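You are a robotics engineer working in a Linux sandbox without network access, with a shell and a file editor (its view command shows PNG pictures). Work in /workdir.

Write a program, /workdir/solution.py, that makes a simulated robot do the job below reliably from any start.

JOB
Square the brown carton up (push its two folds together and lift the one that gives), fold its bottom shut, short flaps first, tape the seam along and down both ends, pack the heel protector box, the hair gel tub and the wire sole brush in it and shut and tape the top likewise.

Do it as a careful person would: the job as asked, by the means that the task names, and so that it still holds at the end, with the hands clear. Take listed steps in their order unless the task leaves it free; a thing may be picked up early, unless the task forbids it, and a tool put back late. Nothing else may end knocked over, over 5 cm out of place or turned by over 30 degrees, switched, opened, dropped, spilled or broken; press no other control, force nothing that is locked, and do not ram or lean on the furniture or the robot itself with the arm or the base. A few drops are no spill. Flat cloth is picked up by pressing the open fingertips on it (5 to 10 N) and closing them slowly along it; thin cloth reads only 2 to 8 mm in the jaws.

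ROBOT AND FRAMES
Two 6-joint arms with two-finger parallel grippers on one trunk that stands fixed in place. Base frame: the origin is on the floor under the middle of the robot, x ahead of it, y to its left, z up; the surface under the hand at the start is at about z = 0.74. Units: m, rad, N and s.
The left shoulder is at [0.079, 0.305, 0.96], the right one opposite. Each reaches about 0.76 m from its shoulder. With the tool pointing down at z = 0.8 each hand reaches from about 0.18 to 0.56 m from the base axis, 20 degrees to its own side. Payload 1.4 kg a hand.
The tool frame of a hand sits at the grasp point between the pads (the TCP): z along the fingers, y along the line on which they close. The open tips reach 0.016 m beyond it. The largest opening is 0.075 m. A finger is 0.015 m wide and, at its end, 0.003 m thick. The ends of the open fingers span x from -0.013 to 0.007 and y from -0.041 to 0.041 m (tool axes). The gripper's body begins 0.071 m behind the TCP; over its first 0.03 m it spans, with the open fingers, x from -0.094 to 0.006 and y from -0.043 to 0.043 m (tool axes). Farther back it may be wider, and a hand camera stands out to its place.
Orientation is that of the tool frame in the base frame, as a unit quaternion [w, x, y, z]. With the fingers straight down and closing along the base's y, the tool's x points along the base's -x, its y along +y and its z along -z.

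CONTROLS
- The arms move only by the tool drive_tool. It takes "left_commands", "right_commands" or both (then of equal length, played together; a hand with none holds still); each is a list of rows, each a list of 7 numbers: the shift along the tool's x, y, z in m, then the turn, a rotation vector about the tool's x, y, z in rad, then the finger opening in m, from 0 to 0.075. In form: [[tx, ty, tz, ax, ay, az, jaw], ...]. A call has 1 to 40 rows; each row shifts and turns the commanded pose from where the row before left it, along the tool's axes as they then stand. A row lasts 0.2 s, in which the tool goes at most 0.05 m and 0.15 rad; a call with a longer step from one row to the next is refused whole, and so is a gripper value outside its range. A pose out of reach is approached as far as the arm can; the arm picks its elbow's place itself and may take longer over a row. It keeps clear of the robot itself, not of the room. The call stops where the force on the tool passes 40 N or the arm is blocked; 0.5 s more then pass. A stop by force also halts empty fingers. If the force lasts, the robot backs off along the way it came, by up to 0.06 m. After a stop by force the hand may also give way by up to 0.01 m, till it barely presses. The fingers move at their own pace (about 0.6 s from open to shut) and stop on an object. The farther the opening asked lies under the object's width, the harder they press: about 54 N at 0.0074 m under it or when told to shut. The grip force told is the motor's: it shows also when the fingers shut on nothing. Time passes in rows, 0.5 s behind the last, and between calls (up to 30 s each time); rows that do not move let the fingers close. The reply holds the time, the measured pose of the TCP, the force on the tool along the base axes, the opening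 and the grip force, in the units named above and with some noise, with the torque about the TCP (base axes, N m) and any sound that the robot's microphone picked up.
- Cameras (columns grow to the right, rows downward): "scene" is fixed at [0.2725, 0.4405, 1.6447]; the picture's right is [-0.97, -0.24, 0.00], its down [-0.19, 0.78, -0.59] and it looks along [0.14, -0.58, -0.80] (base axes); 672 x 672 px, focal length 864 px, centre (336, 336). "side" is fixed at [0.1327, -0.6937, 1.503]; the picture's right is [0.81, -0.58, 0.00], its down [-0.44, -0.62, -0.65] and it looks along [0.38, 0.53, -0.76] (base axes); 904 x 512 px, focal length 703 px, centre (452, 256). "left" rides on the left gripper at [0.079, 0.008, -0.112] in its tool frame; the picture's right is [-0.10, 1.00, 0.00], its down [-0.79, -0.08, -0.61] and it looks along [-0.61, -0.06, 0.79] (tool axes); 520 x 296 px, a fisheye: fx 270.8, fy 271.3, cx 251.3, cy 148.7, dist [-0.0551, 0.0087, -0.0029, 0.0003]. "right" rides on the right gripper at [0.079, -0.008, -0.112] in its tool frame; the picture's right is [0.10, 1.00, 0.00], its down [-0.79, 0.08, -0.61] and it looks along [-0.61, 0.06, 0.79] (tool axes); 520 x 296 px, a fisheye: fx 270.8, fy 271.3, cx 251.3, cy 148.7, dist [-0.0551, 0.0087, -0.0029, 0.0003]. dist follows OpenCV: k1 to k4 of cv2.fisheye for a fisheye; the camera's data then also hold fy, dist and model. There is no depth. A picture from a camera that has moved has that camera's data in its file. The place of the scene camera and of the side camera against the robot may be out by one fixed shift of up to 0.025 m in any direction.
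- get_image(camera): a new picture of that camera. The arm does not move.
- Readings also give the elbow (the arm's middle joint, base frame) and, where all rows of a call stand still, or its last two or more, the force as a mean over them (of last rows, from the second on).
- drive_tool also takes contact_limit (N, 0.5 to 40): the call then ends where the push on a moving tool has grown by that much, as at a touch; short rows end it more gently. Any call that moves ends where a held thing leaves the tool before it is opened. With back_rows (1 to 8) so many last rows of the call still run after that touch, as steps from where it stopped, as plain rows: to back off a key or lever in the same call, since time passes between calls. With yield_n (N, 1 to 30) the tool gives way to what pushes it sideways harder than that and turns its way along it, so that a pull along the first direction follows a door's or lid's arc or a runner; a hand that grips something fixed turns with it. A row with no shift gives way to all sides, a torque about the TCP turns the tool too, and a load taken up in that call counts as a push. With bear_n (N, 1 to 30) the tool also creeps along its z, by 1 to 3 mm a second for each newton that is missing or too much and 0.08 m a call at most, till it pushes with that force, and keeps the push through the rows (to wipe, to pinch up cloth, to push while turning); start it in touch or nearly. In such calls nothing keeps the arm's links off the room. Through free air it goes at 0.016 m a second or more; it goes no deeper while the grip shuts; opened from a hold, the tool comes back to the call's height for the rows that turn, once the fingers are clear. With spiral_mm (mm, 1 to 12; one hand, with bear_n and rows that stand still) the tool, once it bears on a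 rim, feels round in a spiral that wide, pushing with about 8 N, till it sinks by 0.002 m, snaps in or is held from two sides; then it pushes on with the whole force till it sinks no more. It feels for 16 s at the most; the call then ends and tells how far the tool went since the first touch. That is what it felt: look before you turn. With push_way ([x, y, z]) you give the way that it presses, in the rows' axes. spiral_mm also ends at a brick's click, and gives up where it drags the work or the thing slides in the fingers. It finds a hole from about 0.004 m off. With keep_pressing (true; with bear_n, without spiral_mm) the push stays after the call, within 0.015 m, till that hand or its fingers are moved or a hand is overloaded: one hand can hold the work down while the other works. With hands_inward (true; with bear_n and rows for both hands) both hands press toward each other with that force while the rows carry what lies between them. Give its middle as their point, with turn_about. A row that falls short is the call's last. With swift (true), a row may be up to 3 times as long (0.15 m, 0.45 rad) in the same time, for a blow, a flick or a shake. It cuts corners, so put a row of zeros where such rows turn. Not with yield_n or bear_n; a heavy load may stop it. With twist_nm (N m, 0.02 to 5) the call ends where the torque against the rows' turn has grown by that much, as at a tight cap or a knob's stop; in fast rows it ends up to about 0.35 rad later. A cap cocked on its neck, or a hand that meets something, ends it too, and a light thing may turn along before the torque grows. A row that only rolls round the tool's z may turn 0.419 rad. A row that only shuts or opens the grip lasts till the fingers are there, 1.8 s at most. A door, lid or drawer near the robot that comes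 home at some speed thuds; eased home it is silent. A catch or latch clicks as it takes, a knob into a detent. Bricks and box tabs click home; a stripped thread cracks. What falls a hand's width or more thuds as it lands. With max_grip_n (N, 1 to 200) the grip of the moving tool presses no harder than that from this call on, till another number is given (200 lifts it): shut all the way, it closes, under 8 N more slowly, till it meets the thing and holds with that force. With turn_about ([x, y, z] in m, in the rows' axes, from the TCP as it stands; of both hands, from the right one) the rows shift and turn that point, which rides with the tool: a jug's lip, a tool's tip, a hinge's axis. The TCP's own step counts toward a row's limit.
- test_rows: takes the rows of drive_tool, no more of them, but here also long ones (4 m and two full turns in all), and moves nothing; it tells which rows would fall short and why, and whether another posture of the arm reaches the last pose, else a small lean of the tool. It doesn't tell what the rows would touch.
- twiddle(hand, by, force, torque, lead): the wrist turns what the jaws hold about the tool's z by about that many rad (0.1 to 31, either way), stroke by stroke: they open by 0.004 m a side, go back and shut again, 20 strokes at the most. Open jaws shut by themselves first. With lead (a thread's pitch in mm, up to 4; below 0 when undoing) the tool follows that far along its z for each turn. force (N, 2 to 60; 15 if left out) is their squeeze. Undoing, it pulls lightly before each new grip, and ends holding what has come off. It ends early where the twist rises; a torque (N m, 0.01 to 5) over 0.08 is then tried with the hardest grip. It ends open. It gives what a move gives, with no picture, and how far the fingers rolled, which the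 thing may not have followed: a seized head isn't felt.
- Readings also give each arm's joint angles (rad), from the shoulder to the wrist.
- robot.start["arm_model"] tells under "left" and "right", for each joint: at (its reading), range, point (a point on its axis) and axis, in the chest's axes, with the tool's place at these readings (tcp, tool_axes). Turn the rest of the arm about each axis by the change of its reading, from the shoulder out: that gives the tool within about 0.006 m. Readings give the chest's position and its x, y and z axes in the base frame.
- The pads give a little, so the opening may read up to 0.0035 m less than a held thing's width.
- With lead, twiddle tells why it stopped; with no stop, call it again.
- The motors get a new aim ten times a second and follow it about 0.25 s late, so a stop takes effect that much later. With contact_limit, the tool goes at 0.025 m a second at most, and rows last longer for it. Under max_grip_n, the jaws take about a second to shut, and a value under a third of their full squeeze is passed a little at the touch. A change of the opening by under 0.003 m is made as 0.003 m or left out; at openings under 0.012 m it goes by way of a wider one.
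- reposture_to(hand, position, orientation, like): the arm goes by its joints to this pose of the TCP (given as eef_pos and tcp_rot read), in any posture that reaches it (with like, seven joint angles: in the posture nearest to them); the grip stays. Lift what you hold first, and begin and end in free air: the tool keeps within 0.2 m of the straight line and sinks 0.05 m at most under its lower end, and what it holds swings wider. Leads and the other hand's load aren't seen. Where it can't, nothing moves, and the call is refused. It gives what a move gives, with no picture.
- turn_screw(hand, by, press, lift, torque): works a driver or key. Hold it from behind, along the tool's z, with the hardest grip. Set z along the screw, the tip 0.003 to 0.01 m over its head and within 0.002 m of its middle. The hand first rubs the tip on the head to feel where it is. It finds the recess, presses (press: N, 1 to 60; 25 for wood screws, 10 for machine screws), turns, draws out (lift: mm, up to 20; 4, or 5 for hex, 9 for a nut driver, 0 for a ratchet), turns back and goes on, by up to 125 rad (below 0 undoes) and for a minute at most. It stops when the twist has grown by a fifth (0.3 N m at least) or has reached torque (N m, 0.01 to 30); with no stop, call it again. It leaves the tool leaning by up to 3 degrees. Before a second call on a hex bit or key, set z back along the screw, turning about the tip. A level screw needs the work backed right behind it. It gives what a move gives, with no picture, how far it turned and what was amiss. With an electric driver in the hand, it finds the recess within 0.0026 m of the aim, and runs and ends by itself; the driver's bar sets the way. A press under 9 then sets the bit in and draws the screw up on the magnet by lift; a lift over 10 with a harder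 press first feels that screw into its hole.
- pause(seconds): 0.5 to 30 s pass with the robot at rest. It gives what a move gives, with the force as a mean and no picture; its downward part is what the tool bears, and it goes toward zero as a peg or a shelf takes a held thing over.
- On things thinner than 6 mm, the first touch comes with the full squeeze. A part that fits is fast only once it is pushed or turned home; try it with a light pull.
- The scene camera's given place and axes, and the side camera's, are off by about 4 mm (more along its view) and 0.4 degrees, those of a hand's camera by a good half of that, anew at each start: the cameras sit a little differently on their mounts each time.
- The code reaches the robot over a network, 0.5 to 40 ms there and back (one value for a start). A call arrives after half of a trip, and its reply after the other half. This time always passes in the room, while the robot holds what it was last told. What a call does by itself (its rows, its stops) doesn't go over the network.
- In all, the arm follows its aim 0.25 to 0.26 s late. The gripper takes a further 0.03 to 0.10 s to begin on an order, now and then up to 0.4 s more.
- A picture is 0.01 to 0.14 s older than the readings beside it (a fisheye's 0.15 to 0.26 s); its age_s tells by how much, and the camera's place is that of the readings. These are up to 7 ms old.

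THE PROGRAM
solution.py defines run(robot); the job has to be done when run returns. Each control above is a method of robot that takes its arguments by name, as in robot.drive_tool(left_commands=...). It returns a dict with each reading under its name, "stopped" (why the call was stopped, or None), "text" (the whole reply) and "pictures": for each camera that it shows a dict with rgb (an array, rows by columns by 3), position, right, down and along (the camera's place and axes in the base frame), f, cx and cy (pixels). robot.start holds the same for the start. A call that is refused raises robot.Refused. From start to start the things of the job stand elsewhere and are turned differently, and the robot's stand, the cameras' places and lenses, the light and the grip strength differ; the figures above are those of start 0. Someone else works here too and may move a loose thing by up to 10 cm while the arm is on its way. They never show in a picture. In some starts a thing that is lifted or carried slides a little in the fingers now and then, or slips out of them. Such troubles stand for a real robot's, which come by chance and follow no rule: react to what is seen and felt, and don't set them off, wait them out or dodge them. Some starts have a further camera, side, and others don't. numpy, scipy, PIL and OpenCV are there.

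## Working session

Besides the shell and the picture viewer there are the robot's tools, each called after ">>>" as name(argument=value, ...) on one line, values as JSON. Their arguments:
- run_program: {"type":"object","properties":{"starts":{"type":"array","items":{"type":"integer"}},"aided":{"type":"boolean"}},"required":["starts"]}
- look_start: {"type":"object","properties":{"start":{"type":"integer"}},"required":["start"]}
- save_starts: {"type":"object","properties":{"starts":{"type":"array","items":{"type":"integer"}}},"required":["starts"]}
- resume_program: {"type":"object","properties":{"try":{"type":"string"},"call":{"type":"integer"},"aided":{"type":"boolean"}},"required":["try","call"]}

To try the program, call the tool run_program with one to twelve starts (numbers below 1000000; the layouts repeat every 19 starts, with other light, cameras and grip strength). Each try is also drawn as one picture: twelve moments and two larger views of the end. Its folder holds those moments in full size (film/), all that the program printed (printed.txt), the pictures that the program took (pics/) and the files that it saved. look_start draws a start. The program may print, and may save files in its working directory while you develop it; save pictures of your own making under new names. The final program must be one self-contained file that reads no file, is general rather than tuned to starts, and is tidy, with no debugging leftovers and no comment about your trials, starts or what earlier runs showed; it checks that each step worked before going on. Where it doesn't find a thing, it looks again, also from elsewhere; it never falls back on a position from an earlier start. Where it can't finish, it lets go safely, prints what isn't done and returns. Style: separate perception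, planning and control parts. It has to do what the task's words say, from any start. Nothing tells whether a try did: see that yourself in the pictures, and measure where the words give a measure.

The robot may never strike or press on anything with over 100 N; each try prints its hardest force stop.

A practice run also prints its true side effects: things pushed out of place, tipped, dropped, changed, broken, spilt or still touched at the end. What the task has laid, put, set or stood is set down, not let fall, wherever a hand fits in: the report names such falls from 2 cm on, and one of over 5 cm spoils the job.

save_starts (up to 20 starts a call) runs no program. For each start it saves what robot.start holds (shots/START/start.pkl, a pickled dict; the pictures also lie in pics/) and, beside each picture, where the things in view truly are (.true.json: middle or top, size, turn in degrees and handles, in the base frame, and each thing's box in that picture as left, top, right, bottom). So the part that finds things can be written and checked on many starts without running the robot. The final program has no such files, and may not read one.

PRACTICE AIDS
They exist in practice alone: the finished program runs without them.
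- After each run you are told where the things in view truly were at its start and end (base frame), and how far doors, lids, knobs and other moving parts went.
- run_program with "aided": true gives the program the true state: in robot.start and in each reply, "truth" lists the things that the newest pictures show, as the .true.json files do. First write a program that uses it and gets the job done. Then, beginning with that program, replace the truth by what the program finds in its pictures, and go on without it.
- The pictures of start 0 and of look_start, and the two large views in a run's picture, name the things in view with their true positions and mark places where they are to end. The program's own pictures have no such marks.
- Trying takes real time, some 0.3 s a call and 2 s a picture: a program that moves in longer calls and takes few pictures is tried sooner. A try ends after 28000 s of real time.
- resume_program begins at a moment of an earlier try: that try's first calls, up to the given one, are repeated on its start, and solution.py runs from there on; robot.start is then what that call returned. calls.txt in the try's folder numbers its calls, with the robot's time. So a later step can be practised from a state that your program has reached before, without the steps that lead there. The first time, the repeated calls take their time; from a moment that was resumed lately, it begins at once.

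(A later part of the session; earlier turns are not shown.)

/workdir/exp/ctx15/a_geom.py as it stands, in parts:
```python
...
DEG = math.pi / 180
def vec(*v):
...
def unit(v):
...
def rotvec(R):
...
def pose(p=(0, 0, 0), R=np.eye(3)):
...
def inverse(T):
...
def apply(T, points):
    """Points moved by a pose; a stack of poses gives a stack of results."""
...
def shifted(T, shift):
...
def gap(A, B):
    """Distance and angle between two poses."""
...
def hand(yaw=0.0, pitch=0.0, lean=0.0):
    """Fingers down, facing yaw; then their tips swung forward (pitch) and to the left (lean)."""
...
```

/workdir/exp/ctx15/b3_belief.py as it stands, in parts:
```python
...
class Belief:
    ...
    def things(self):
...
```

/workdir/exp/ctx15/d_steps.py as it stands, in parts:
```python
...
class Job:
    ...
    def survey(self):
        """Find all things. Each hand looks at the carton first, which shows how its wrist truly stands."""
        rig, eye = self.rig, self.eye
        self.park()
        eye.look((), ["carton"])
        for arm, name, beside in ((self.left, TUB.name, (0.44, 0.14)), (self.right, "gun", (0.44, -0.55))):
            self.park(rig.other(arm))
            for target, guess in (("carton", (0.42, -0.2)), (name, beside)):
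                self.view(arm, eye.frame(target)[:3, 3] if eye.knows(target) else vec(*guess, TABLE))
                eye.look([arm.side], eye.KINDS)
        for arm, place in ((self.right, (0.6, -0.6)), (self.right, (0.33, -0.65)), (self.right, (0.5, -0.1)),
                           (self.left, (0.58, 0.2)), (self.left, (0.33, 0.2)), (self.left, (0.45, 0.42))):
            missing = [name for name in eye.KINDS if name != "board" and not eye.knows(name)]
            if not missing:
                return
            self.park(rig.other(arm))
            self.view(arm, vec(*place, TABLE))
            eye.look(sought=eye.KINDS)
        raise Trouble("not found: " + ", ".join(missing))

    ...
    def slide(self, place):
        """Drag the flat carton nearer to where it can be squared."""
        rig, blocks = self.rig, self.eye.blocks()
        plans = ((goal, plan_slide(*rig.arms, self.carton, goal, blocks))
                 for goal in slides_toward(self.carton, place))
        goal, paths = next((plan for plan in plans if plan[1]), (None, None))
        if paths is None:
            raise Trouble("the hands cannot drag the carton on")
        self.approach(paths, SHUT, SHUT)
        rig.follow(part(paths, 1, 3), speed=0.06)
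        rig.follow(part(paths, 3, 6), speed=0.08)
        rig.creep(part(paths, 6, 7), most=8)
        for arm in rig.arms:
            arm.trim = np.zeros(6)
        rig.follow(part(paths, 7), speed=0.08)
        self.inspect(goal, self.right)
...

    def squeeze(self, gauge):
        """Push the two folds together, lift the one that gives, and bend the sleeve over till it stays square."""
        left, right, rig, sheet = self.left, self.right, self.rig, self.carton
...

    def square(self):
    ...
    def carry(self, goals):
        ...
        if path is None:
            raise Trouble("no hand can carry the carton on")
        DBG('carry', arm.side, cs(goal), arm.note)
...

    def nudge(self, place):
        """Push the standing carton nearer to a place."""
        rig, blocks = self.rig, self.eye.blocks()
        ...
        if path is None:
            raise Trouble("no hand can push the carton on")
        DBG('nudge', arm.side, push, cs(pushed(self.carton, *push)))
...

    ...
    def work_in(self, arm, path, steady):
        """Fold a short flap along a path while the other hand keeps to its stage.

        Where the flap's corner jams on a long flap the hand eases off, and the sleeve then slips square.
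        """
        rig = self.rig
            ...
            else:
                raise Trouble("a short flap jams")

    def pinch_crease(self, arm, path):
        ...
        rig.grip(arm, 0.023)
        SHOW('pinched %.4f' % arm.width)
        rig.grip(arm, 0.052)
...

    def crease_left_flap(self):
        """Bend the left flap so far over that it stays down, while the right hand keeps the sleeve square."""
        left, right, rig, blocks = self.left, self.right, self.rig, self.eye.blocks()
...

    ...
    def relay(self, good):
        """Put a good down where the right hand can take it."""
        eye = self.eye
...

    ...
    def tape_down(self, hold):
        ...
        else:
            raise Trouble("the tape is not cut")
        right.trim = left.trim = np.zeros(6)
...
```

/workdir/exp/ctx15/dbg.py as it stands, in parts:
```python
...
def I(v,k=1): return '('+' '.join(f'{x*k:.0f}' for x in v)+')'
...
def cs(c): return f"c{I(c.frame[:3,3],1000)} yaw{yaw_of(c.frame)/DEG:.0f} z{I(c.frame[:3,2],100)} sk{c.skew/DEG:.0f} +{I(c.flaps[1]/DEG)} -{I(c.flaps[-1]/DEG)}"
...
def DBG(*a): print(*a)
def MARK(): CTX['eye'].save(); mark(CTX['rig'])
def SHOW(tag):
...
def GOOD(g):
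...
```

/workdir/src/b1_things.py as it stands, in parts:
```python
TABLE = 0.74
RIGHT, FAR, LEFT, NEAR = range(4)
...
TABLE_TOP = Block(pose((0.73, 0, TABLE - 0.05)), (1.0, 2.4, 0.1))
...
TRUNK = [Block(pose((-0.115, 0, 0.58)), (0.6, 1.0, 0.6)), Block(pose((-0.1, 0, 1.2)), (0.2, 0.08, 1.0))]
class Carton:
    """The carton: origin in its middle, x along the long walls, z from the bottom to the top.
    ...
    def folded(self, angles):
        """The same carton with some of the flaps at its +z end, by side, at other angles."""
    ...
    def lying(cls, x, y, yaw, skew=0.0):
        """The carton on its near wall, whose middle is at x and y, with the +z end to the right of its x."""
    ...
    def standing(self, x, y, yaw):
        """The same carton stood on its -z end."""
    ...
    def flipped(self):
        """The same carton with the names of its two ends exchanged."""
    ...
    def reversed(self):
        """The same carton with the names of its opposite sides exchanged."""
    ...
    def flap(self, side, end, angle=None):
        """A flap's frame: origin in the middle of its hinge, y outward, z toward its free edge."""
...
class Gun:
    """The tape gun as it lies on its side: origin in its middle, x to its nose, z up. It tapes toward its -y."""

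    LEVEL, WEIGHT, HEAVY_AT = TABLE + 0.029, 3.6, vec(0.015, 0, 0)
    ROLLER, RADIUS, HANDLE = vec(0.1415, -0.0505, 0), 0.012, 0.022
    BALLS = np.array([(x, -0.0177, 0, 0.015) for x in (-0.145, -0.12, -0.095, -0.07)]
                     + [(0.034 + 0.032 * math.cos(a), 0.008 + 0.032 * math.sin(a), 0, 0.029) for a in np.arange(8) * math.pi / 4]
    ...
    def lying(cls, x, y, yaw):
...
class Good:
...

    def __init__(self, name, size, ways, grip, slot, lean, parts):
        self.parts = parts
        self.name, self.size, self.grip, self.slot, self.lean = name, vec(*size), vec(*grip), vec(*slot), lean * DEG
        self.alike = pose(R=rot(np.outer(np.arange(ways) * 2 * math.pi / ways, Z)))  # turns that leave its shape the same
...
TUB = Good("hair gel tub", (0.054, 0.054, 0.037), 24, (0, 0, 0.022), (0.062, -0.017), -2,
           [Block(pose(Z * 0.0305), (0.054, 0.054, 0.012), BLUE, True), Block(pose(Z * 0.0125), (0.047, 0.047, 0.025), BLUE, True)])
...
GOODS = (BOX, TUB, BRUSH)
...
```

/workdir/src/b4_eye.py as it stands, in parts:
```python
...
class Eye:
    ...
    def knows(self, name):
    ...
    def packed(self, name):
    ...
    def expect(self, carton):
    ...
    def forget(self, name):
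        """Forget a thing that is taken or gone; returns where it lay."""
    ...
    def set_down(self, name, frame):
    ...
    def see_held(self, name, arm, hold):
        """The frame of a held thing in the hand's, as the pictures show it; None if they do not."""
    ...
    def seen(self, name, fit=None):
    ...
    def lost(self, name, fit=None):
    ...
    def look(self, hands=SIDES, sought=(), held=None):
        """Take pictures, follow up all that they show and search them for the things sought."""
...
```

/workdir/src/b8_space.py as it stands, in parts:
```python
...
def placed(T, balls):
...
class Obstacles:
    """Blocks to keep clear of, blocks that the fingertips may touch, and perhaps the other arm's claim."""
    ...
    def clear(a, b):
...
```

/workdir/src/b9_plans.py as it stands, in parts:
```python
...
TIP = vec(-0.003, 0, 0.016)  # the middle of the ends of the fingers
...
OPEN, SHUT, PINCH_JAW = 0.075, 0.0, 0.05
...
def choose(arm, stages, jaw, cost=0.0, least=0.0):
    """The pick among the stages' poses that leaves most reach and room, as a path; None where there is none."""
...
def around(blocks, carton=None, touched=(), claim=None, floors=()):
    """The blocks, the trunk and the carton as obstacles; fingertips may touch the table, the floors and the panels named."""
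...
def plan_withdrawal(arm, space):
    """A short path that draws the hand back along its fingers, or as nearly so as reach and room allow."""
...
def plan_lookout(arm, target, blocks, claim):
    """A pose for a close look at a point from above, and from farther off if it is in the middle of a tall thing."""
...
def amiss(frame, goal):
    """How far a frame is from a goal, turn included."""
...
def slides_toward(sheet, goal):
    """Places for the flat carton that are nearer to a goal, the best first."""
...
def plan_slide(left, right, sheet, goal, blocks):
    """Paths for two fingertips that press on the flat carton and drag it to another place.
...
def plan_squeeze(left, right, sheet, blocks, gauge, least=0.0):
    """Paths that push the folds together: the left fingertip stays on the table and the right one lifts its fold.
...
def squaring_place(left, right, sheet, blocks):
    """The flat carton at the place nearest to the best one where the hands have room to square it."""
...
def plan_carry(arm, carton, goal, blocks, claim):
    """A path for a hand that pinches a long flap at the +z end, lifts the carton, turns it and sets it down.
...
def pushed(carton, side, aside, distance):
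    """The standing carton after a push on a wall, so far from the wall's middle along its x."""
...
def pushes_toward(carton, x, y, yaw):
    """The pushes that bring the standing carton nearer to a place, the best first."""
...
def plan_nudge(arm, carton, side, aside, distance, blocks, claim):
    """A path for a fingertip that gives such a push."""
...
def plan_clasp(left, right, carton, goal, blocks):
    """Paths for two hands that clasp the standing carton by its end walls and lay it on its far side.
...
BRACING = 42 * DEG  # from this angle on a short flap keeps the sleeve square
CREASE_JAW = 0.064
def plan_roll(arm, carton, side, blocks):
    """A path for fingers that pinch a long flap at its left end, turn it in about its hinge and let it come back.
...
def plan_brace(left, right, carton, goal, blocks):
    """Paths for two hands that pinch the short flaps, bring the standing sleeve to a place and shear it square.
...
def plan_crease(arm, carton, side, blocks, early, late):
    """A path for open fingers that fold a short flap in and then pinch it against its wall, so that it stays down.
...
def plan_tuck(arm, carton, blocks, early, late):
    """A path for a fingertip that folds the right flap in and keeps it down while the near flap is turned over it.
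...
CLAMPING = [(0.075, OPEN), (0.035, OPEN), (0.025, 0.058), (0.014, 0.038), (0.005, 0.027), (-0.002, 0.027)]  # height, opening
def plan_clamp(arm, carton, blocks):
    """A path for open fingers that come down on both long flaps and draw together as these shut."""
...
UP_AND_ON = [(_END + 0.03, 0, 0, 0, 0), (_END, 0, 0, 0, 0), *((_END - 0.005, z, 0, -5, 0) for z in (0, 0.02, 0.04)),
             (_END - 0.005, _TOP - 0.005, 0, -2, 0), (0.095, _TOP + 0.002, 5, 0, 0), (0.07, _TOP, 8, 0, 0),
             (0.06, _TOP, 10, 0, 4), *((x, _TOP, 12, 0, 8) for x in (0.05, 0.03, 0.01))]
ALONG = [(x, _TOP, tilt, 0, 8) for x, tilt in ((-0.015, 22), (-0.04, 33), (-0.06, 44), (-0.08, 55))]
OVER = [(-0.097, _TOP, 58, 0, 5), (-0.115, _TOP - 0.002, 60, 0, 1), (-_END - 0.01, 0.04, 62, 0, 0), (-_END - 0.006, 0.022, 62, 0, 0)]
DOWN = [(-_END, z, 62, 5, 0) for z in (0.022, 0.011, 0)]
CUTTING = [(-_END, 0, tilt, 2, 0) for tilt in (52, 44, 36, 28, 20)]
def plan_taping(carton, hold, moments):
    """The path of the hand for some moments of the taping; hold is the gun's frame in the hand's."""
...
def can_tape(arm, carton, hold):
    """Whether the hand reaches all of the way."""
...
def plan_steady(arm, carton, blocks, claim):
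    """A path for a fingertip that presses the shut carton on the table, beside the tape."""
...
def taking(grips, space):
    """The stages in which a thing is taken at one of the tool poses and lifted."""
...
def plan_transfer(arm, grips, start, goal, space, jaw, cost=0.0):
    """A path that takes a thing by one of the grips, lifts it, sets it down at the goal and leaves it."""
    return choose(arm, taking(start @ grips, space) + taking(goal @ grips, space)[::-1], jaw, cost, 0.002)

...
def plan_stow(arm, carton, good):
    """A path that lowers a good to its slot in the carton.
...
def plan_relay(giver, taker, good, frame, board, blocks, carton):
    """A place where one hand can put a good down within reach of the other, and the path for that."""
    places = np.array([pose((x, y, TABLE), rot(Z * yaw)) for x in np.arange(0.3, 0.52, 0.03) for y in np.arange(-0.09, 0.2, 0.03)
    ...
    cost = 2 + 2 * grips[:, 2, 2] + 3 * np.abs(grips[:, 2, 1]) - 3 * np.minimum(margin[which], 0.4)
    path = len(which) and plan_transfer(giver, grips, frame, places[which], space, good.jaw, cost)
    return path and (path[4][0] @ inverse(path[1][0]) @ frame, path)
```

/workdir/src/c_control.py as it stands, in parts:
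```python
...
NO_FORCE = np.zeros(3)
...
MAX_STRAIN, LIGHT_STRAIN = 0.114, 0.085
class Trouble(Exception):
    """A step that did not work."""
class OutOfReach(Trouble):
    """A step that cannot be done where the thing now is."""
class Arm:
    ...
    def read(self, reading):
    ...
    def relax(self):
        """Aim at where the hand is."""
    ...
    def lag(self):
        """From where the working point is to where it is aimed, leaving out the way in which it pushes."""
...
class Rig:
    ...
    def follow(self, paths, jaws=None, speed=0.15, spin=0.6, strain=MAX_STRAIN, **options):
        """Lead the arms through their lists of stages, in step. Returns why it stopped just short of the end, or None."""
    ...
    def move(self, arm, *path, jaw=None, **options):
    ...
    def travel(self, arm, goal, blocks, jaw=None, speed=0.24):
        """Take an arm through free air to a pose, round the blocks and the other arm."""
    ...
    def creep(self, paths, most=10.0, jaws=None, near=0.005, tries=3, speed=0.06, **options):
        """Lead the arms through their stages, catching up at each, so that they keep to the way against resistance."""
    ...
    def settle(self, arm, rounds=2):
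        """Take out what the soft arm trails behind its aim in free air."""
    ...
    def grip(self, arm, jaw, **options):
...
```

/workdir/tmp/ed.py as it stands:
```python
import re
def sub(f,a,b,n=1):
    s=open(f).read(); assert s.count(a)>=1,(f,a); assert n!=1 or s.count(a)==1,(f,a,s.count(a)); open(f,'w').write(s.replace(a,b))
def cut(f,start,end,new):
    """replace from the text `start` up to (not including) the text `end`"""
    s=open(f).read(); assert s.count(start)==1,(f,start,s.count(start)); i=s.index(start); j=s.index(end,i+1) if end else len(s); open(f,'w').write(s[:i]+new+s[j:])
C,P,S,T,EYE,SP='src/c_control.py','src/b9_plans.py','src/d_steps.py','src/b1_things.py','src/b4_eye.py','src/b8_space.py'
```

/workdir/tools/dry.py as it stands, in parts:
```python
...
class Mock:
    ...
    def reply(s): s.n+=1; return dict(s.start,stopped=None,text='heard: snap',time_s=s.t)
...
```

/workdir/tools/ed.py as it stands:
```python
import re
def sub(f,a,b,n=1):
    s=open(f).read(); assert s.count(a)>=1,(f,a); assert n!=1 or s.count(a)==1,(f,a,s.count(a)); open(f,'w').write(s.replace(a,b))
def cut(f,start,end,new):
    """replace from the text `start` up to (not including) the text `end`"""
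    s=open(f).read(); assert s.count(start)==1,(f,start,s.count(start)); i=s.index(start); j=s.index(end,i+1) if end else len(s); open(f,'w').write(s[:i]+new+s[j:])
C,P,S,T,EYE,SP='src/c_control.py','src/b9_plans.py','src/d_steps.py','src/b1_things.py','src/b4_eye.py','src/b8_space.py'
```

```bash
cd /workdir; python3 - <<'E'
exec(open('tools/ed.py').read())
sub(T,'''    LEVEL, WEIGHT, HEAVY_AT = TABLE + 0.029, 3.6, vec(0.015, 0, 0)
    ROLLER, RADIUS, HANDLE = vec(0.1415, -0.0505, 0), 0.012, 0.022
    BALLS =''','''    name, jaw, girth, weight, heavy_at = "gun", 0.075, 0.022, 3.6, vec(0.015, 0, 0)
    LEVEL, ROLLER, RADIUS = TABLE + 0.029, vec(0.1415, -0.0505, 0), 0.012
    balls =''')
sub(T,'''    def __init__(self, name, size, ways, grip, slot, lean, parts):
        self.parts = parts
''','''    weight, heavy_at = 0.5, vec(0, 0, 0.01)

    def __init__(self, name, size, ways, grip, slot, lean, parts):
        self.parts, self.girth = parts, size[1]
''')
sub(P,'''    """A path that takes a thing by one of the grips, lifts it, sets it down at the goal and leaves it."""
    return choose(arm, taking(start @ grips, space) + taking(goal @ grips, space)[::-1], jaw, cost, 0.002)''',
'''    """The stages of taking a thing by one of the grips, followed by those of the same grip at the goal."""
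    return choose(arm, taking(start @ grips, space) + taking(goal @ grips, space), jaw, cost, 0.002)''')
sub(P,'''    """A place where one hand can put a good down within reach of the other, and the path for that."""''','''    """A transfer by which one hand puts a good down within reach of the other."""''')
sub(P,'''    path = len(which) and plan_transfer(giver, grips, frame, places[which], space, good.jaw, cost)
    return path and (path[4][0] @ inverse(path[1][0]) @ frame, path)''','''    return plan_transfer(giver, grips, frame, places[which], space, good.jaw, cost) if len(which) else None''')
E
cat > src/d0_hands.py <<'E'


# =============================================================================
# Control: what all steps are made of
# =============================================================================

# Each hand waits clear of the other one's work, with its camera toward the carton.
PARKS = {"left": pose((0.33, 0.3, 1.04), hand(-0.9, 0.6)), "right": pose((0.28, -0.55, 0.99), hand(0.35, 0.75))}
LOOKOUTS = vec((0.42, -0.2), (0.44, 0.14), (0.44, -0.55), (0.6, -0.6), (0.33, -0.65), (0.58, -0.1), (0.58, 0.2), (0.33, 0.2), (0.45, 0.42))


def part(paths, first, last=None):
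    return {arm: path[first:last] for arm, path in paths.items()}


class Load:
    """A thing in a hand: its frame in the hand's, and the stages by which it was taken."""

    def __init__(self, kind, hold, path):
        self.kind, self.hold, self.path = kind, hold, path


class Hands:
    """Both arms, guided by the eye."""

    def __init__(self, rig, eye):
        self.rig, self.eye = rig, eye
        self.left, self.right = rig.arms
        self.loads = {}

    @property
    def carton(self):
        return self.eye.carton

    def solids(self):
        return [TABLE_TOP, *TRUNK, *self.eye.blocks(), *(self.carton.blocks() if self.carton else ())]

    def waiting(self, arm):
        """The claim of the other arm while it waits."""
        other = self.rig.other(arm)
        return other.claim([(PARKS[other.side], NO_FORCE)], OPEN)

    # ----- looking

    def park(self, *arms):
        for arm in arms or self.rig.arms:
            if gap(arm.aim, PARKS[arm.side])[0] > 0.015:
                self.rig.travel(arm, PARKS[arm.side], self.solids(), OPEN)

    def view(self, arm, target, sought=()):
        """Look at a point with that hand's camera from close by, once the other hand is out of the way."""
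        other = self.rig.other(arm)
        self.park(other)
        path = plan_lookout(arm, target, self.solids(), other.claim())
        self.rig.travel(arm, path[0][0] if path else PARKS[arm.side], self.solids(), OPEN)
        self.eye.look(sought=sought)

    def find(self, name, arm=None):
        """Look for a thing where it should be, and then from elsewhere."""
        eye, spots = self.eye, [vec(*spot, TABLE) for spot in LOOKOUTS]
        if eye.knows(name):
            spots = [eye.frame(name)[:3, 3]] + sorted(spots, key=lambda spot: math.dist(spot, eye.frame(name)[:3, 3]))
        for spot in spots:
            self.view(arm or (self.left if spot[1] > -0.05 else self.right), spot, [name])
            if eye.seen(name):
                return
            if eye.lost(name) and name != "carton":
                eye.forget(name)
            arm = None
        raise Trouble("the %s is not found" % name)

    def inspect(self, expected, arm):
        """See what a step has made of the carton."""
        self.eye.expect(expected)
        self.find("carton", arm)

    def glance(self, expected):
        """Look at the carton with the hands where they are."""
        self.eye.expect(expected)
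        self.eye.look()

    # ----- getting to a thing

    def approach(self, paths, *jaws):
        """Bring the hands to the first stages of their paths."""
        if not paths or not all(paths.values()):
            raise OutOfReach("the hands cannot get there")
        for (arm, path), jaw in reversed(list(zip(paths.items(), jaws))):
            self.rig.travel(arm, path[0][0], self.solids(), jaw)
        for arm in paths:
            self.rig.settle(arm)
        return paths

    def reach(self, name, plan, *jaws):
        """Approach the paths that plan() gives, look from there, and plan again if the thing is not where it was."""
        for _ in range(4):
            before, paths = self.eye.frame(name), self.approach(plan(), *jaws)
            self.eye.look([arm.side for arm in paths])
            if self.eye.lost(name):
                break
            moved = amiss(before, self.eye.frame(name))
            if moved < 0.015:
                return paths if moved < 0.004 else self.approach(plan(), *jaws)
        raise Trouble("the %s is not where it was" % name)

    def pinch(self, *arms):
        """Shut the fingers on flaps."""
        self.rig.follow({}, dict.fromkeys(arms, SHUT))
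        if not all(0.0012 < arm.width < 0.006 for arm in arms):
            raise Trouble("the fingers missed a flap")

    # ----- taking and leaving

    def take(self, arm, kind, plan):
        """Grip a thing and lift it by the first three stages of the path that plan() gives; returns all of that path."""
        rig = self.rig
        self.park(rig.other(arm))
        path = self.reach(kind.name, lambda: {arm: plan()}, kind.jaw)[arm]
        rig.move(arm, path[1], speed=0.08)
        rig.settle(arm)
        rig.grip(arm, SHUT)
        DBG('took', kind.name, arm.width)
        if abs(arm.width - kind.girth) > 0.008:
            raise Trouble("the fingers missed the " + kind.name)
        self.loads[arm] = Load(kind, inverse(arm.pose) @ self.eye.forget(kind.name), path[:3])
        self.bear(arm)
        rig.move(arm, path[2], speed=0.08)
        self.bear(arm)
        return path

    def bear(self, arm, look=False):
        """Make sure that a hand still has its load, if need be see how that sits, and return it."""
        load = self.loads[arm]
        hold = self.eye.see_held(load.kind.name, arm, load.hold) if look else None
        if arm.width < load.kind.girth / 2:
            raise Trouble("the %s has slipped out" % load.kind.name)
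        if look: DBG('held', None if hold is None else (I((inverse(load.hold) @ hold)[:3, 3], 1000), I(rotvec((inverse(load.hold) @ hold)[:3, :3]) / DEG)))
        load.hold = load.hold if hold is None else hold
        arm.carry(placed(load.hold, load.kind.balls), load.kind.weight, apply(load.hold, load.kind.heavy_at))
        return load

    def release(self, arm, jaw):
        """Open the fingers and note where the load is left."""
        load = self.loads.pop(arm)
        arm.carry()
        self.eye.set_down(load.kind.name, arm.pose @ load.hold)
        self.rig.grip(arm, jaw)

    def put(self, arm, path=None):
        """Set the load down by the stages of taking it somewhere, or else where it came from."""
        rig, load = self.rig, self.bear(arm)
        back, there, lifted = path or load.path
        rig.travel(arm, lifted[0], self.solids(), speed=0.18)
        self.bear(arm)
        rig.settle(arm)
        rig.move(arm, there, speed=0.06)
        arm.carry()
        rig.move(arm, (there[0], -Z * 2), speed=0.06)
        rig.move(arm, there)
        self.release(arm, load.kind.jaw)
        rig.move(arm, back, speed=0.1)
        self.eye.look([arm.side])

    def withdraw(self, arm):
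        """Ease off and draw a hand out of what it was doing."""
        arm.relax()
        self.rig.move(arm, arm.pose, speed=0.1)
        if arm not in self.loads and arm.jaw < arm.width - 0.001:
            self.rig.grip(arm, arm.width + 0.016)
        path = plan_withdrawal(arm, Obstacles(self.solids(), self.rig.other(arm).claim()))
        if path:
            self.rig.move(arm, *path, speed=0.08)

    def let_go(self):
        """Put down what the hands hold and park them."""
        for arm, load in list(self.loads.items()):
            if arm.width < load.kind.girth / 2:
                self.release(arm, load.kind.jaw)
        for arm in self.rig.arms:
            if gap(arm.pose, PARKS[arm.side])[0] > 0.03:
                self.withdraw(arm)
        for arm in list(self.loads):
            self.park(self.rig.other(arm))
            self.put(arm)
        self.park()

    def achieve(self, done, step, tries):
        """Repeat a step till it is seen to have worked; after a mishap, let go and find the carton first."""
        upset = False
        for tried in range(tries + 1):
            try:
                if upset:
                    self.let_go()
                    self.inspect(self.carton, self.right)
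                    SHOW('again'); MARK()
                if done():
                    return True
                upset = False
                if tried < tries:
                    step()
                    MARK()
            except Trouble as trouble:
                print("A step did not work:", trouble)
                WHERE(trouble)
                upset = True
        return False
E
rm src/d_steps.py; cat > src/d1_steps.py <<'E'


# =============================================================================
# The job, step by step
# =============================================================================

# Where both arms can do the work: x, y and yaw.
TIPPING_PLACE = (0.46, -0.22, -70 * DEG)
SHUTTING_PLACES = (0.44, -0.21, -56 * DEG), (0.46, -0.22, -56 * DEG)  # for the bottom and for the top
GUN_PLACE = Gun.lying(0.39, -0.655, 24 * DEG)


def first_plan(plans, excuse):
    """The first of some tuples that ends with a path."""
    plan = next((plan for plan in plans if plan[-1]), None)
    if plan is None:
        raise OutOfReach(excuse)
    return plan


class Job(Hands):
    def __init__(self, rig, eye):
        super().__init__(rig, eye)
        self.gauges = itertools.cycle((0.005, 0.008, 0.003))
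        self.gun_home, self.taped, self.stowed = None, False, set()

    @property
    def place(self):
        return SHUTTING_PLACES[int(self.carton.shut(-1))]

    def survey(self):
        """Find all things. Each hand looks at the carton first, which shows how its wrist truly stands."""
        eye = self.eye
        self.park()
        eye.look((), ["carton"])
        for arm, name, beside in ((self.left, TUB.name, LOOKOUTS[1]), (self.right, "gun", LOOKOUTS[2])):
            for target, guess in (("carton", LOOKOUTS[0]), (name, beside)):
                self.view(arm, eye.frame(target)[:3, 3] if eye.knows(target) else vec(*guess, TABLE), eye.KINDS)
        for name in eye.KINDS:
            if name != "board" and not eye.knows(name):
                self.find(name)
        self.gun_home = eye.frame("gun")

    # ----- squaring the carton up

    def slide(self, place):
        """Drag the flat carton nearer to where it can be squared."""
        rig = self.rig
        paths = self.reach("carton", lambda: first_plan(((plan_slide(*rig.arms, self.carton, goal, self.eye.blocks()),) for goal
                                                         in slides_toward(self.carton, place)), "the carton cannot be dragged on")[0], SHUT, SHUT)
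        goal = self.carton.moved(paths[self.left][6][0] @ inverse(paths[self.left][1][0]) @ self.carton.frame)
        DBG('slide to', cs(goal))
        rig.follow(part(paths, 1, 3), speed=0.06)
        self.eye.expect(goal)
        rig.follow(part(paths, 3, 6), speed=0.08)
        rig.creep(part(paths, 6, 7), most=8)
        for arm in rig.arms:
            arm.trim = np.zeros(6)
        rig.follow(part(paths, 7), speed=0.08)
        self.inspect(goal, self.right)
        SHOW('slid')

    def squeeze(self, gauge):
        """Push the two folds together, lift the one that gives, and bend the sleeve over till it stays square."""
        left, right, rig = self.left, self.right, self.rig
        paths = self.reach("carton", lambda: plan_squeeze(left, right, self.carton, self.eye.blocks(), gauge), SHUT, gauge)
        sheet, u = self.carton, self.carton.frame[:3, 0]
        for i in range(1, 11):
            rig.follow(part(paths, i, i + 1), speed=0.06)
        if math.dist(apply(left.pose, TIP), apply(right.pose, TIP)) > math.dist(apply(left.aim, TIP), apply(right.aim, TIP)) + 0.012:
            rig.follow({arm: [arm.pose, path[0]] for arm, path in paths.items()}, speed=0.06)
            raise Trouble("no fold gives")
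        self.eye.expect(Carton.lying(*sheet.foot, 5 * DEG))
        for i in range(11, 15):
            rig.follow(part(paths, i, i + 1), speed=0.06)
        rig.move(right, paths[right][15])
        rig.move(left, left.aim, shifted(paths[left][0][0], Z * 0.03 - u * 0.06), speed=0.1)
        for stage in paths[right][16:]:
            rig.move(right, stage, speed=0.06)
        rig.move(right, shifted(right.aim, Z * 0.04 + u * 0.02))
        self.inspect(self.carton, right)
        SHOW('squared')

    def square_up(self):
        arms, blocks = self.rig.arms, self.eye.blocks()
        place = squaring_place(*arms, self.carton, blocks)
        if self.carton.flat and (amiss(self.carton.frame, place.frame) > 0.04 or not plan_squeeze(*arms, self.carton, blocks, 0.005)):
            self.slide(place)
        else:
            self.squeeze(next(self.gauges))

    # ----- moving the carton

    def carry(self, x, y, yaw):
        """Take the carton by a long flap and stand it at a place, or near to that."""
        rig, blocks = self.rig, self.eye.blocks()
        if not self.carton.upright:
            self.eye.expect(self.carton.on_near_wall())
        goals = [self.carton.standing(x + ahead, y + aside, yaw + turn * DEG)
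                 for turn in (0, -12, 12, -25) for ahead, aside in ((0, 0), (0.03, 0), (0, -0.03))]
        arm, goal, _ = first_plan(((arm, goal, plan_carry(arm, self.carton, goal.frame, blocks, self.waiting(arm)))
                                   for goal in goals for arm in rig.arms[::-1]), "no hand can carry the carton on")
        DBG('carry', arm.side, cs(goal), arm.note)
        self.park(rig.other(arm))
        path = self.reach("carton", lambda: {arm: plan_carry(arm, self.carton, goal.frame, blocks, self.waiting(arm))}, PINCH_JAW)[arm]
        rig.move(arm, *path[1:3], speed=0.06)
        self.pinch(arm)
        rig.move(arm, path[3], speed=0.08, spin=0.4)
        self.eye.expect(goal)
        rig.settle(arm, 1)
        rig.move(arm, *path[4:-2], speed=0.1, spin=0.5)
        rig.settle(arm)
        rig.move(arm, path[-2], speed=0.05)
        rig.grip(arm, 0.03)
        rig.move(arm, path[-1], speed=0.08)
        self.inspect(goal, arm)
        SHOW('carried')

    def nudge(self, place):
        """Push the standing carton nearer to a place."""
        rig, blocks = self.rig, self.eye.blocks()
        arm, push, _ = first_plan(((arm, push, plan_nudge(arm, self.carton, *push, blocks, self.waiting(arm)))
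                                   for push in pushes_toward(self.carton, *place) for arm in rig.arms), "no hand can push the carton on")
        DBG('nudge', arm.side, push, cs(pushed(self.carton, *push)))
        self.park(rig.other(arm))
        path = self.reach("carton", lambda: {arm: plan_nudge(arm, self.carton, *push, blocks, self.waiting(arm))}, SHUT)[arm]
        rig.move(arm, *path[1:], speed=0.05)
        self.inspect(pushed(self.carton, *push), arm)
        SHOW('nudged')

    def in_place(self, step):
        """Do a step at the open end of the standing carton, or else bring the carton to where that can be done."""
        if not self.carton.upright:
            return self.carry(*self.place)
        if self.carton.frame[:2, 0] @ (math.cos(self.place[2]), math.sin(self.place[2])) < 0:
            self.eye.expect(self.carton.reversed())
        try:
            step()
        except OutOfReach as trouble:
            WHERE(trouble)
            self.let_go()
            if self.carton.flaps[1].max() < 25 * DEG:
                self.carry(*self.place)
            else:
                self.nudge(self.place)

    def tip_over(self):
        """Lay the carton, which stands with its taped end up, on its far side, or else push it to where that can be done."""
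        rig, blocks = self.rig, self.eye.blocks()
        goals = [self.carton.moved(Carton.lying(x, y, yaw * DEG).flipped().frame)
                 for yaw in (-100, -90) for x in (0.42, 0.45) for y in (-0.22, -0.26)]
        goal = next((goal for goal in goals if plan_clasp(*rig.arms, self.carton, goal.frame, blocks)), None)
        if goal is None:
            return self.nudge(TIPPING_PLACE)
        DBG('clasp', cs(goal), self.left.note, self.right.note)
        paths = self.reach("carton", lambda: plan_clasp(*rig.arms, self.carton, goal.frame, blocks), OPEN, OPEN)
        rig.follow(part(paths, 1, 3), speed=0.08)
        for i in range(3, 13):
            rig.follow(part(paths, i, i + 1), speed=0.06, spin=0.4)
        self.eye.expect(goal)
        rig.follow(part(paths, 13), speed=0.06)
        self.inspect(goal, self.right)
        SHOW('tipped')

    def turn_over(self):
        if self.carton.shut(1) != (self.carton.frame[2, 2] * (1 if self.carton.shut(1) else -1) > 0.7):
            self.eye.expect(self.carton.flipped())
        if self.carton.shut(1):
            self.tip_over()
        elif not self.carton.upright:
            self.carry(*self.place)

    # ----- the flaps

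    def work_in(self, arm, path, steady):
        """Fold a short flap along a path while the other hand keeps to its stage.

        Where the flap's corner jams on a long flap the hand eases off, and the sleeve then slips square.
        """
        rig = self.rig
        for before, stage in zip(path, path[1:]):
            way = unit(stage[0][:3, 3] - before[0][:3, 3])
            for _ in range(5):
                stopped = rig.creep({arm: [stage], rig.other(arm): [steady]}, most=13, tries=3, near=0.009)
                if not stopped and arm.lag @ way < 0.013:
                    break
                SHOW('jam')
                arm.trim = np.zeros(6)
                rig.move(arm, shifted(arm.aim, -arm.lag - unit(arm.lag + 1e-6 * Z) * 0.006), speed=0.08)
            else:
                raise Trouble("a short flap jams")

    def brace(self):
        """Bring the sleeve to its place with both hands and leave it square in the right one. Returns that hand's path."""
        left, right, rig, goal = self.left, self.right, self.rig, self.carton.standing(*self.place)
        paths = self.reach("carton", lambda: plan_brace(left, right, self.carton, goal.frame, self.eye.blocks()), 0.03, 0.03)
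        rig.follow(part(paths, 1, 2), speed=0.06)
        self.pinch(left, right)
        SHOW('both')
        rig.follow(part(paths, 2, 3), speed=0.06, spin=0.4)
        rig.creep(part(paths, 3, 4), most=5, near=0.003, tries=2)
        SHOW('sheared')
        rig.creep(part(paths, 4, 5), most=5, near=0.003, tries=2)
        SHOW('square')
        rig.follow(part(paths, 5, 8), speed=0.06, spin=0.4)
        SHOW('turned')
        rig.grip(left, 0.03)
        left.trim = np.zeros(6)
        rig.move(left, paths[left][8], speed=0.1)
        self.glance(Carton(goal.frame, 3 * DEG, goal.folded({RIGHT: BRACING}).flaps))
        SHOW('braced')
        return paths[right]

    def crease_left_flap(self):
        """Bend the left flap so far over that it stays down, while the right hand keeps the sleeve square."""
        left, right, rig = self.left, self.right, self.rig
        brace = self.brace()
        crease = plan_crease(left, self.carton, LEFT, self.eye.blocks(), *(right.claim([stage], 0.004) for stage in brace[7:9]))
        self.approach({left: crease}, CREASE_JAW)
        rig.move(left, crease[1], speed=0.1)
        self.work_in(left, crease[1:8], brace[7])
        right.trim = np.zeros(6)
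        rig.move(right, brace[8], speed=0.08, spin=0.5)
        rig.creep({left: crease[8:10]}, most=12, near=0.008)
        rig.grip(left, 0.023)
        SHOW('pinched %.4f' % left.width)
        rig.grip(left, 0.052)
        left.trim = np.zeros(6)
        rig.move(left, crease[10], speed=0.15)
        rig.move(right, brace[9], speed=0.08, spin=0.5)
        rig.grip(right, 0.03)
        rig.move(right, brace[10], speed=0.08)
        self.inspect(self.carton.folded({LEFT: 85 * DEG, RIGHT: 15 * DEG}), left)
        SHOW('creased')

    def take_long_flap(self, side):
        left, rig = self.left, self.rig
        self.park(self.right)
        roll = self.reach("carton", lambda: {left: plan_roll(left, self.carton, side, self.eye.blocks())}, 0.036)[left]
        rig.move(left, roll[1], speed=0.08)
        self.pinch(left)
        rig.move(left, roll[2], spin=0.5)
        return roll

    def roll_long_flap(self, side, roll):
        left, rig = self.left, self.rig
        left.trim = np.zeros(6)
        self.eye.expect(self.carton.folded({side: 38 * DEG}))
        rig.move(left, *roll[3:8], roll[7], roll[7], *roll[8:10], speed=0.1, spin=0.5)
        rig.grip(left, 0.016)
        rig.move(left, roll[10], speed=0.08)

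    def fold_right_flap(self):
        """Fold the right flap in and keep it down with the near flap."""
        left, right, rig = self.left, self.right, self.rig
        roll = self.take_long_flap(NEAR)
        self.glance(self.carton.folded({NEAR: 0}))
        tuck = plan_tuck(right, self.carton, self.eye.blocks(), left.claim(), left.claim(roll[3:], 0.016))
        self.approach({right: tuck}, SHUT)
        rig.move(right, tuck[1], speed=0.1)
        self.work_in(right, tuck[1:9], roll[2])
        self.eye.expect(self.carton.folded({RIGHT: 85 * DEG}))
        self.roll_long_flap(NEAR, roll)
        right.trim = np.zeros(6)
        rig.move(right, tuck[-1], speed=0.12)
        self.inspect(self.carton, left)
        SHOW('trapped')

    def fold_long_flap(self, side):
        self.roll_long_flap(side, self.take_long_flap(side))
        self.inspect(self.carton, self.left)
        SHOW('rolled')

    def shut(self):
        """Do what is next at the open end of the standing carton."""
        angles = self.carton.flaps[1] / DEG
        if angles[LEFT] < 70 and angles[NEAR] < 20:
            self.crease_left_flap()
        elif angles[RIGHT] < 70:
            self.fold_right_flap()
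        elif min(angles[NEAR], angles[FAR]) < 29:
            self.fold_long_flap(NEAR if angles[NEAR] < 29 else FAR)
        else:
            self.tape()

    # ----- the tape

    def plan_gun(self, grips, goal=None):
        space = around(self.eye.blocks(but=("gun",)), self.carton, claim=self.waiting(self.right))
        frame = self.eye.frame("gun")
        return plan_transfer(self.right, grips, frame, frame if goal is None else goal, space, OPEN)

    def gun_at(self, place):
        return self.eye.knows("gun") and amiss(self.eye.frame("gun"), place) < 0.04

    def move_gun(self, goal):
        if not self.eye.knows("gun") or self.eye.lost("gun"):
            self.find("gun")
        self.put(self.right, self.take(self.right, Gun, lambda: self.plan_gun(Gun.CARRYING, goal))[3:])

    def clamp(self):
        """Hold both long flaps down with the left hand."""
        left, rig = self.left, self.rig
        path = self.reach("carton", lambda: {left: plan_clamp(left, self.carton, self.eye.blocks())}, OPEN)[left]
        for stage, (_, jaw) in zip(path[1:], CLAMPING[1:]):
            rig.creep({left: [stage]}, most=22, jaws={left: [jaw]}, near=0.004, tries=2, strain=LIGHT_STRAIN)
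        firmly = (path[-1][0], -Z * 4)
        rig.move(left, firmly, firmly, firmly, path[-1], strain=LIGHT_STRAIN)
        self.glance(self.carton.folded(dict.fromkeys(range(4), 90 * DEG)))
        SHOW('clamp')
        if not self.carton.shut(1):
            raise Trouble("the long flaps are not held down")

    def draw_gun(self, moments):
        """Lead the roller through some moments, and correct the hold by where the last of them was felt."""
        right, load = self.right, self.bear(self.right)
        right.point = apply(load.hold, Gun.ROLLER)
        for stage in plan_taping(self.carton, load.hold, moments):
            self.rig.creep({right: [stage]}, most=10, tries=2, speed=0.05)
        if right.push.any():
            way = unit(right.push)
            short = way * (way @ (apply(right.aim, right.point) - apply(right.pose, right.point)))
            DBG('felt', I(short, 1000))
            load.hold = inverse(right.pose) @ shifted(right.pose @ load.hold, short)

    def cut_tape(self):
        """Tip the gun till its blade is heard to cut."""
        right, load = self.right, self.bear(self.right)
        right.point = apply(load.hold, Gun.ROLLER)
        for stage in plan_taping(self.carton, load.hold, CUTTING):
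            self.rig.creep({right: [stage]}, tries=1, speed=0.05)
            if "snap" in self.rig.reply["text"]:
                return
        raise Trouble("the tape is not cut")

    def tape(self):
        """Run the gun up one end, along the seam and down the other end. The left hand holds the carton at both ends."""
        left, right, rig = self.left, self.right, self.rig
        if not self.eye.knows("gun") or self.eye.lost("gun") or not self.plan_gun(Gun.TAPING):
            return self.move_gun(GUN_PLACE)
        if not can_tape(right, self.carton, inverse(Gun.TAPING[0])) or not plan_clamp(left, self.carton, self.eye.blocks()):
            raise OutOfReach("the carton cannot be taped where it stands")
        self.take(right, Gun, lambda: self.plan_gun(Gun.TAPING))
        self.clamp()
        self.approach({right: plan_taping(self.carton, self.bear(right).hold, UP_AND_ON)}, None)
        self.bear(right, look=True)
        self.draw_gun(UP_AND_ON)
        left.trim, u = np.zeros(6), self.carton.frame[:3, 0]
        rig.move(left, shifted(left.pose, Z * 0.03 - u * 0.03), shifted(left.pose, Z * 0.06 - u * 0.1), speed=0.1)
        self.park(left)
        self.draw_gun(ALONG)
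        self.draw_gun(OVER)
        claim = right.claim(plan_taping(self.carton, self.loads[right].hold, OVER[-1:] + DOWN + CUTTING[:-1]), Gun.girth)
        steady = self.approach({left: plan_steady(left, self.carton, self.eye.blocks(), claim)}, SHUT)[left]
        rig.creep({left: steady[1:]}, tries=2)
        self.draw_gun(DOWN)
        self.cut_tape()
        right.trim = left.trim = np.zeros(6)
        rig.move(right, shifted(right.aim, -u * 0.03), speed=0.06)
        rig.move(left, steady[0], speed=0.1)
        self.park(left)
        self.put(right)
        self.inspect(self.carton, right)
        SHOW('taped')
        self.taped = True

    # ----- the goods

    def plan_fetch(self, good):
        space = around(self.eye.blocks(but=(good.name, "board")), self.carton, claim=self.waiting(self.right), floors=[self.eye.board])
        return plan_fetch(self.right, good, self.eye.frame(good.name), space)

    def relay(self, good):
        """Put a good down where the right hand can take it."""
        eye = self.eye
        path = self.take(self.left, good, lambda: plan_relay(self.left, self.right, good, eye.frame(good.name), eye.board,
                                                             eye.blocks(but=(good.name, "board")), self.carton))
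        self.put(self.left, path[3:])
        DBG('relayed', good.name, I(eye.frame(good.name)[:3, 3], 1000))

    def stow(self, good):
        """Lower the good in the right hand to its slot in the carton, till it is borne."""
        right, rig = self.right, self.rig
        stow = self.reach("carton", lambda: {right: plan_stow(right, self.carton, good)}, None)[right]
        self.bear(right, look=True)
        rig.creep({right: stow[1:4]}, most=6, tries=2, near=0.003)
        for stage in stow[4:]:
            rig.move(right, stage, speed=0.05)
            if right.lag[2] < -0.007 or "leant" in rig.reply["text"]:
                rig.move(right, shifted(right.aim, -Z * min(0, right.lag[2] + 0.002)))
                break
        DBG('release', I(apply(inverse(self.carton.frame), apply(right.pose, TIP)), 1000), I(right.lag, 1000))
        self.release(right, right.width + 0.014)
        rig.move(right, *stow[3::-1], speed=0.08)
        right.trim = np.zeros(6)

    def pack(self, good):
        if not self.eye.knows(good.name) or self.eye.lost(good.name):
            return self.find(good.name)
        if not plan_stow(self.right, self.carton, good):
            raise OutOfReach("the hand does not get into the carton")
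        if not self.plan_fetch(good):
            return self.relay(good)
        self.take(self.right, good, lambda: self.plan_fetch(good))
        self.stow(good)
        self.inspect(self.carton, self.right)
        GOOD(good)

    # ----- the whole

    def tasks(self):
        """Each part of the job: its words, the test of whether it is done, the step that brings it on, and how often at most."""
        eye = self.eye

        def sealed():
            return self.taped and self.carton.shut(1)

        def upturned():
            self.taped = False
            return self.carton.shut(-1) and self.carton.frame[2, 2] > 0.7

        yield "finding the things", lambda: self.gun_home is not None, self.survey, 2
        yield "laying the tape gun ready", lambda: self.gun_at(GUN_PLACE), lambda: self.move_gun(GUN_PLACE), 4
        yield "squaring the carton up", lambda: abs(self.carton.skew) < 15 * DEG, self.square_up, 12
        yield "shutting and taping the bottom", sealed, lambda: self.in_place(self.shut), 16
        yield "turning the carton over", upturned, self.turn_over, 12
        for good in GOODS:
            yield "packing the " + good.name, lambda good=good: eye.packed(good.name), lambda good=good: self.in_place(lambda: self.pack(good)), 8
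        yield "shutting and taping the top", sealed, lambda: self.in_place(self.shut), 16
        yield "putting the tape gun back", lambda: self.gun_at(self.gun_home), lambda: self.move_gun(self.gun_home), 3

    def do(self):
        """Work through the job and leave the hands clear. Returns the words of the parts that are not done."""
        left_over = list(self.tasks())
        del left_over[:SKIP()]
        while left_over and self.achieve(*left_over[0][1:]):
            print("Done:", left_over.pop(0)[0])
            PASSED()
        try:
            self.let_go()
        except Trouble as trouble:
            print("The hands could not be parked:", trouble)
        return [task[0] for task in left_over]
E
head -16 src/a_geom.py
```

```text
import copy
import math

import cv2
import numpy as np
from scipy import linalg, ndimage
from scipy.spatial.transform import Rotation

# =============================================================================
# Geometry
# =============================================================================

X, Y, Z = np.eye(3)
DEG = math.pi / 180
```

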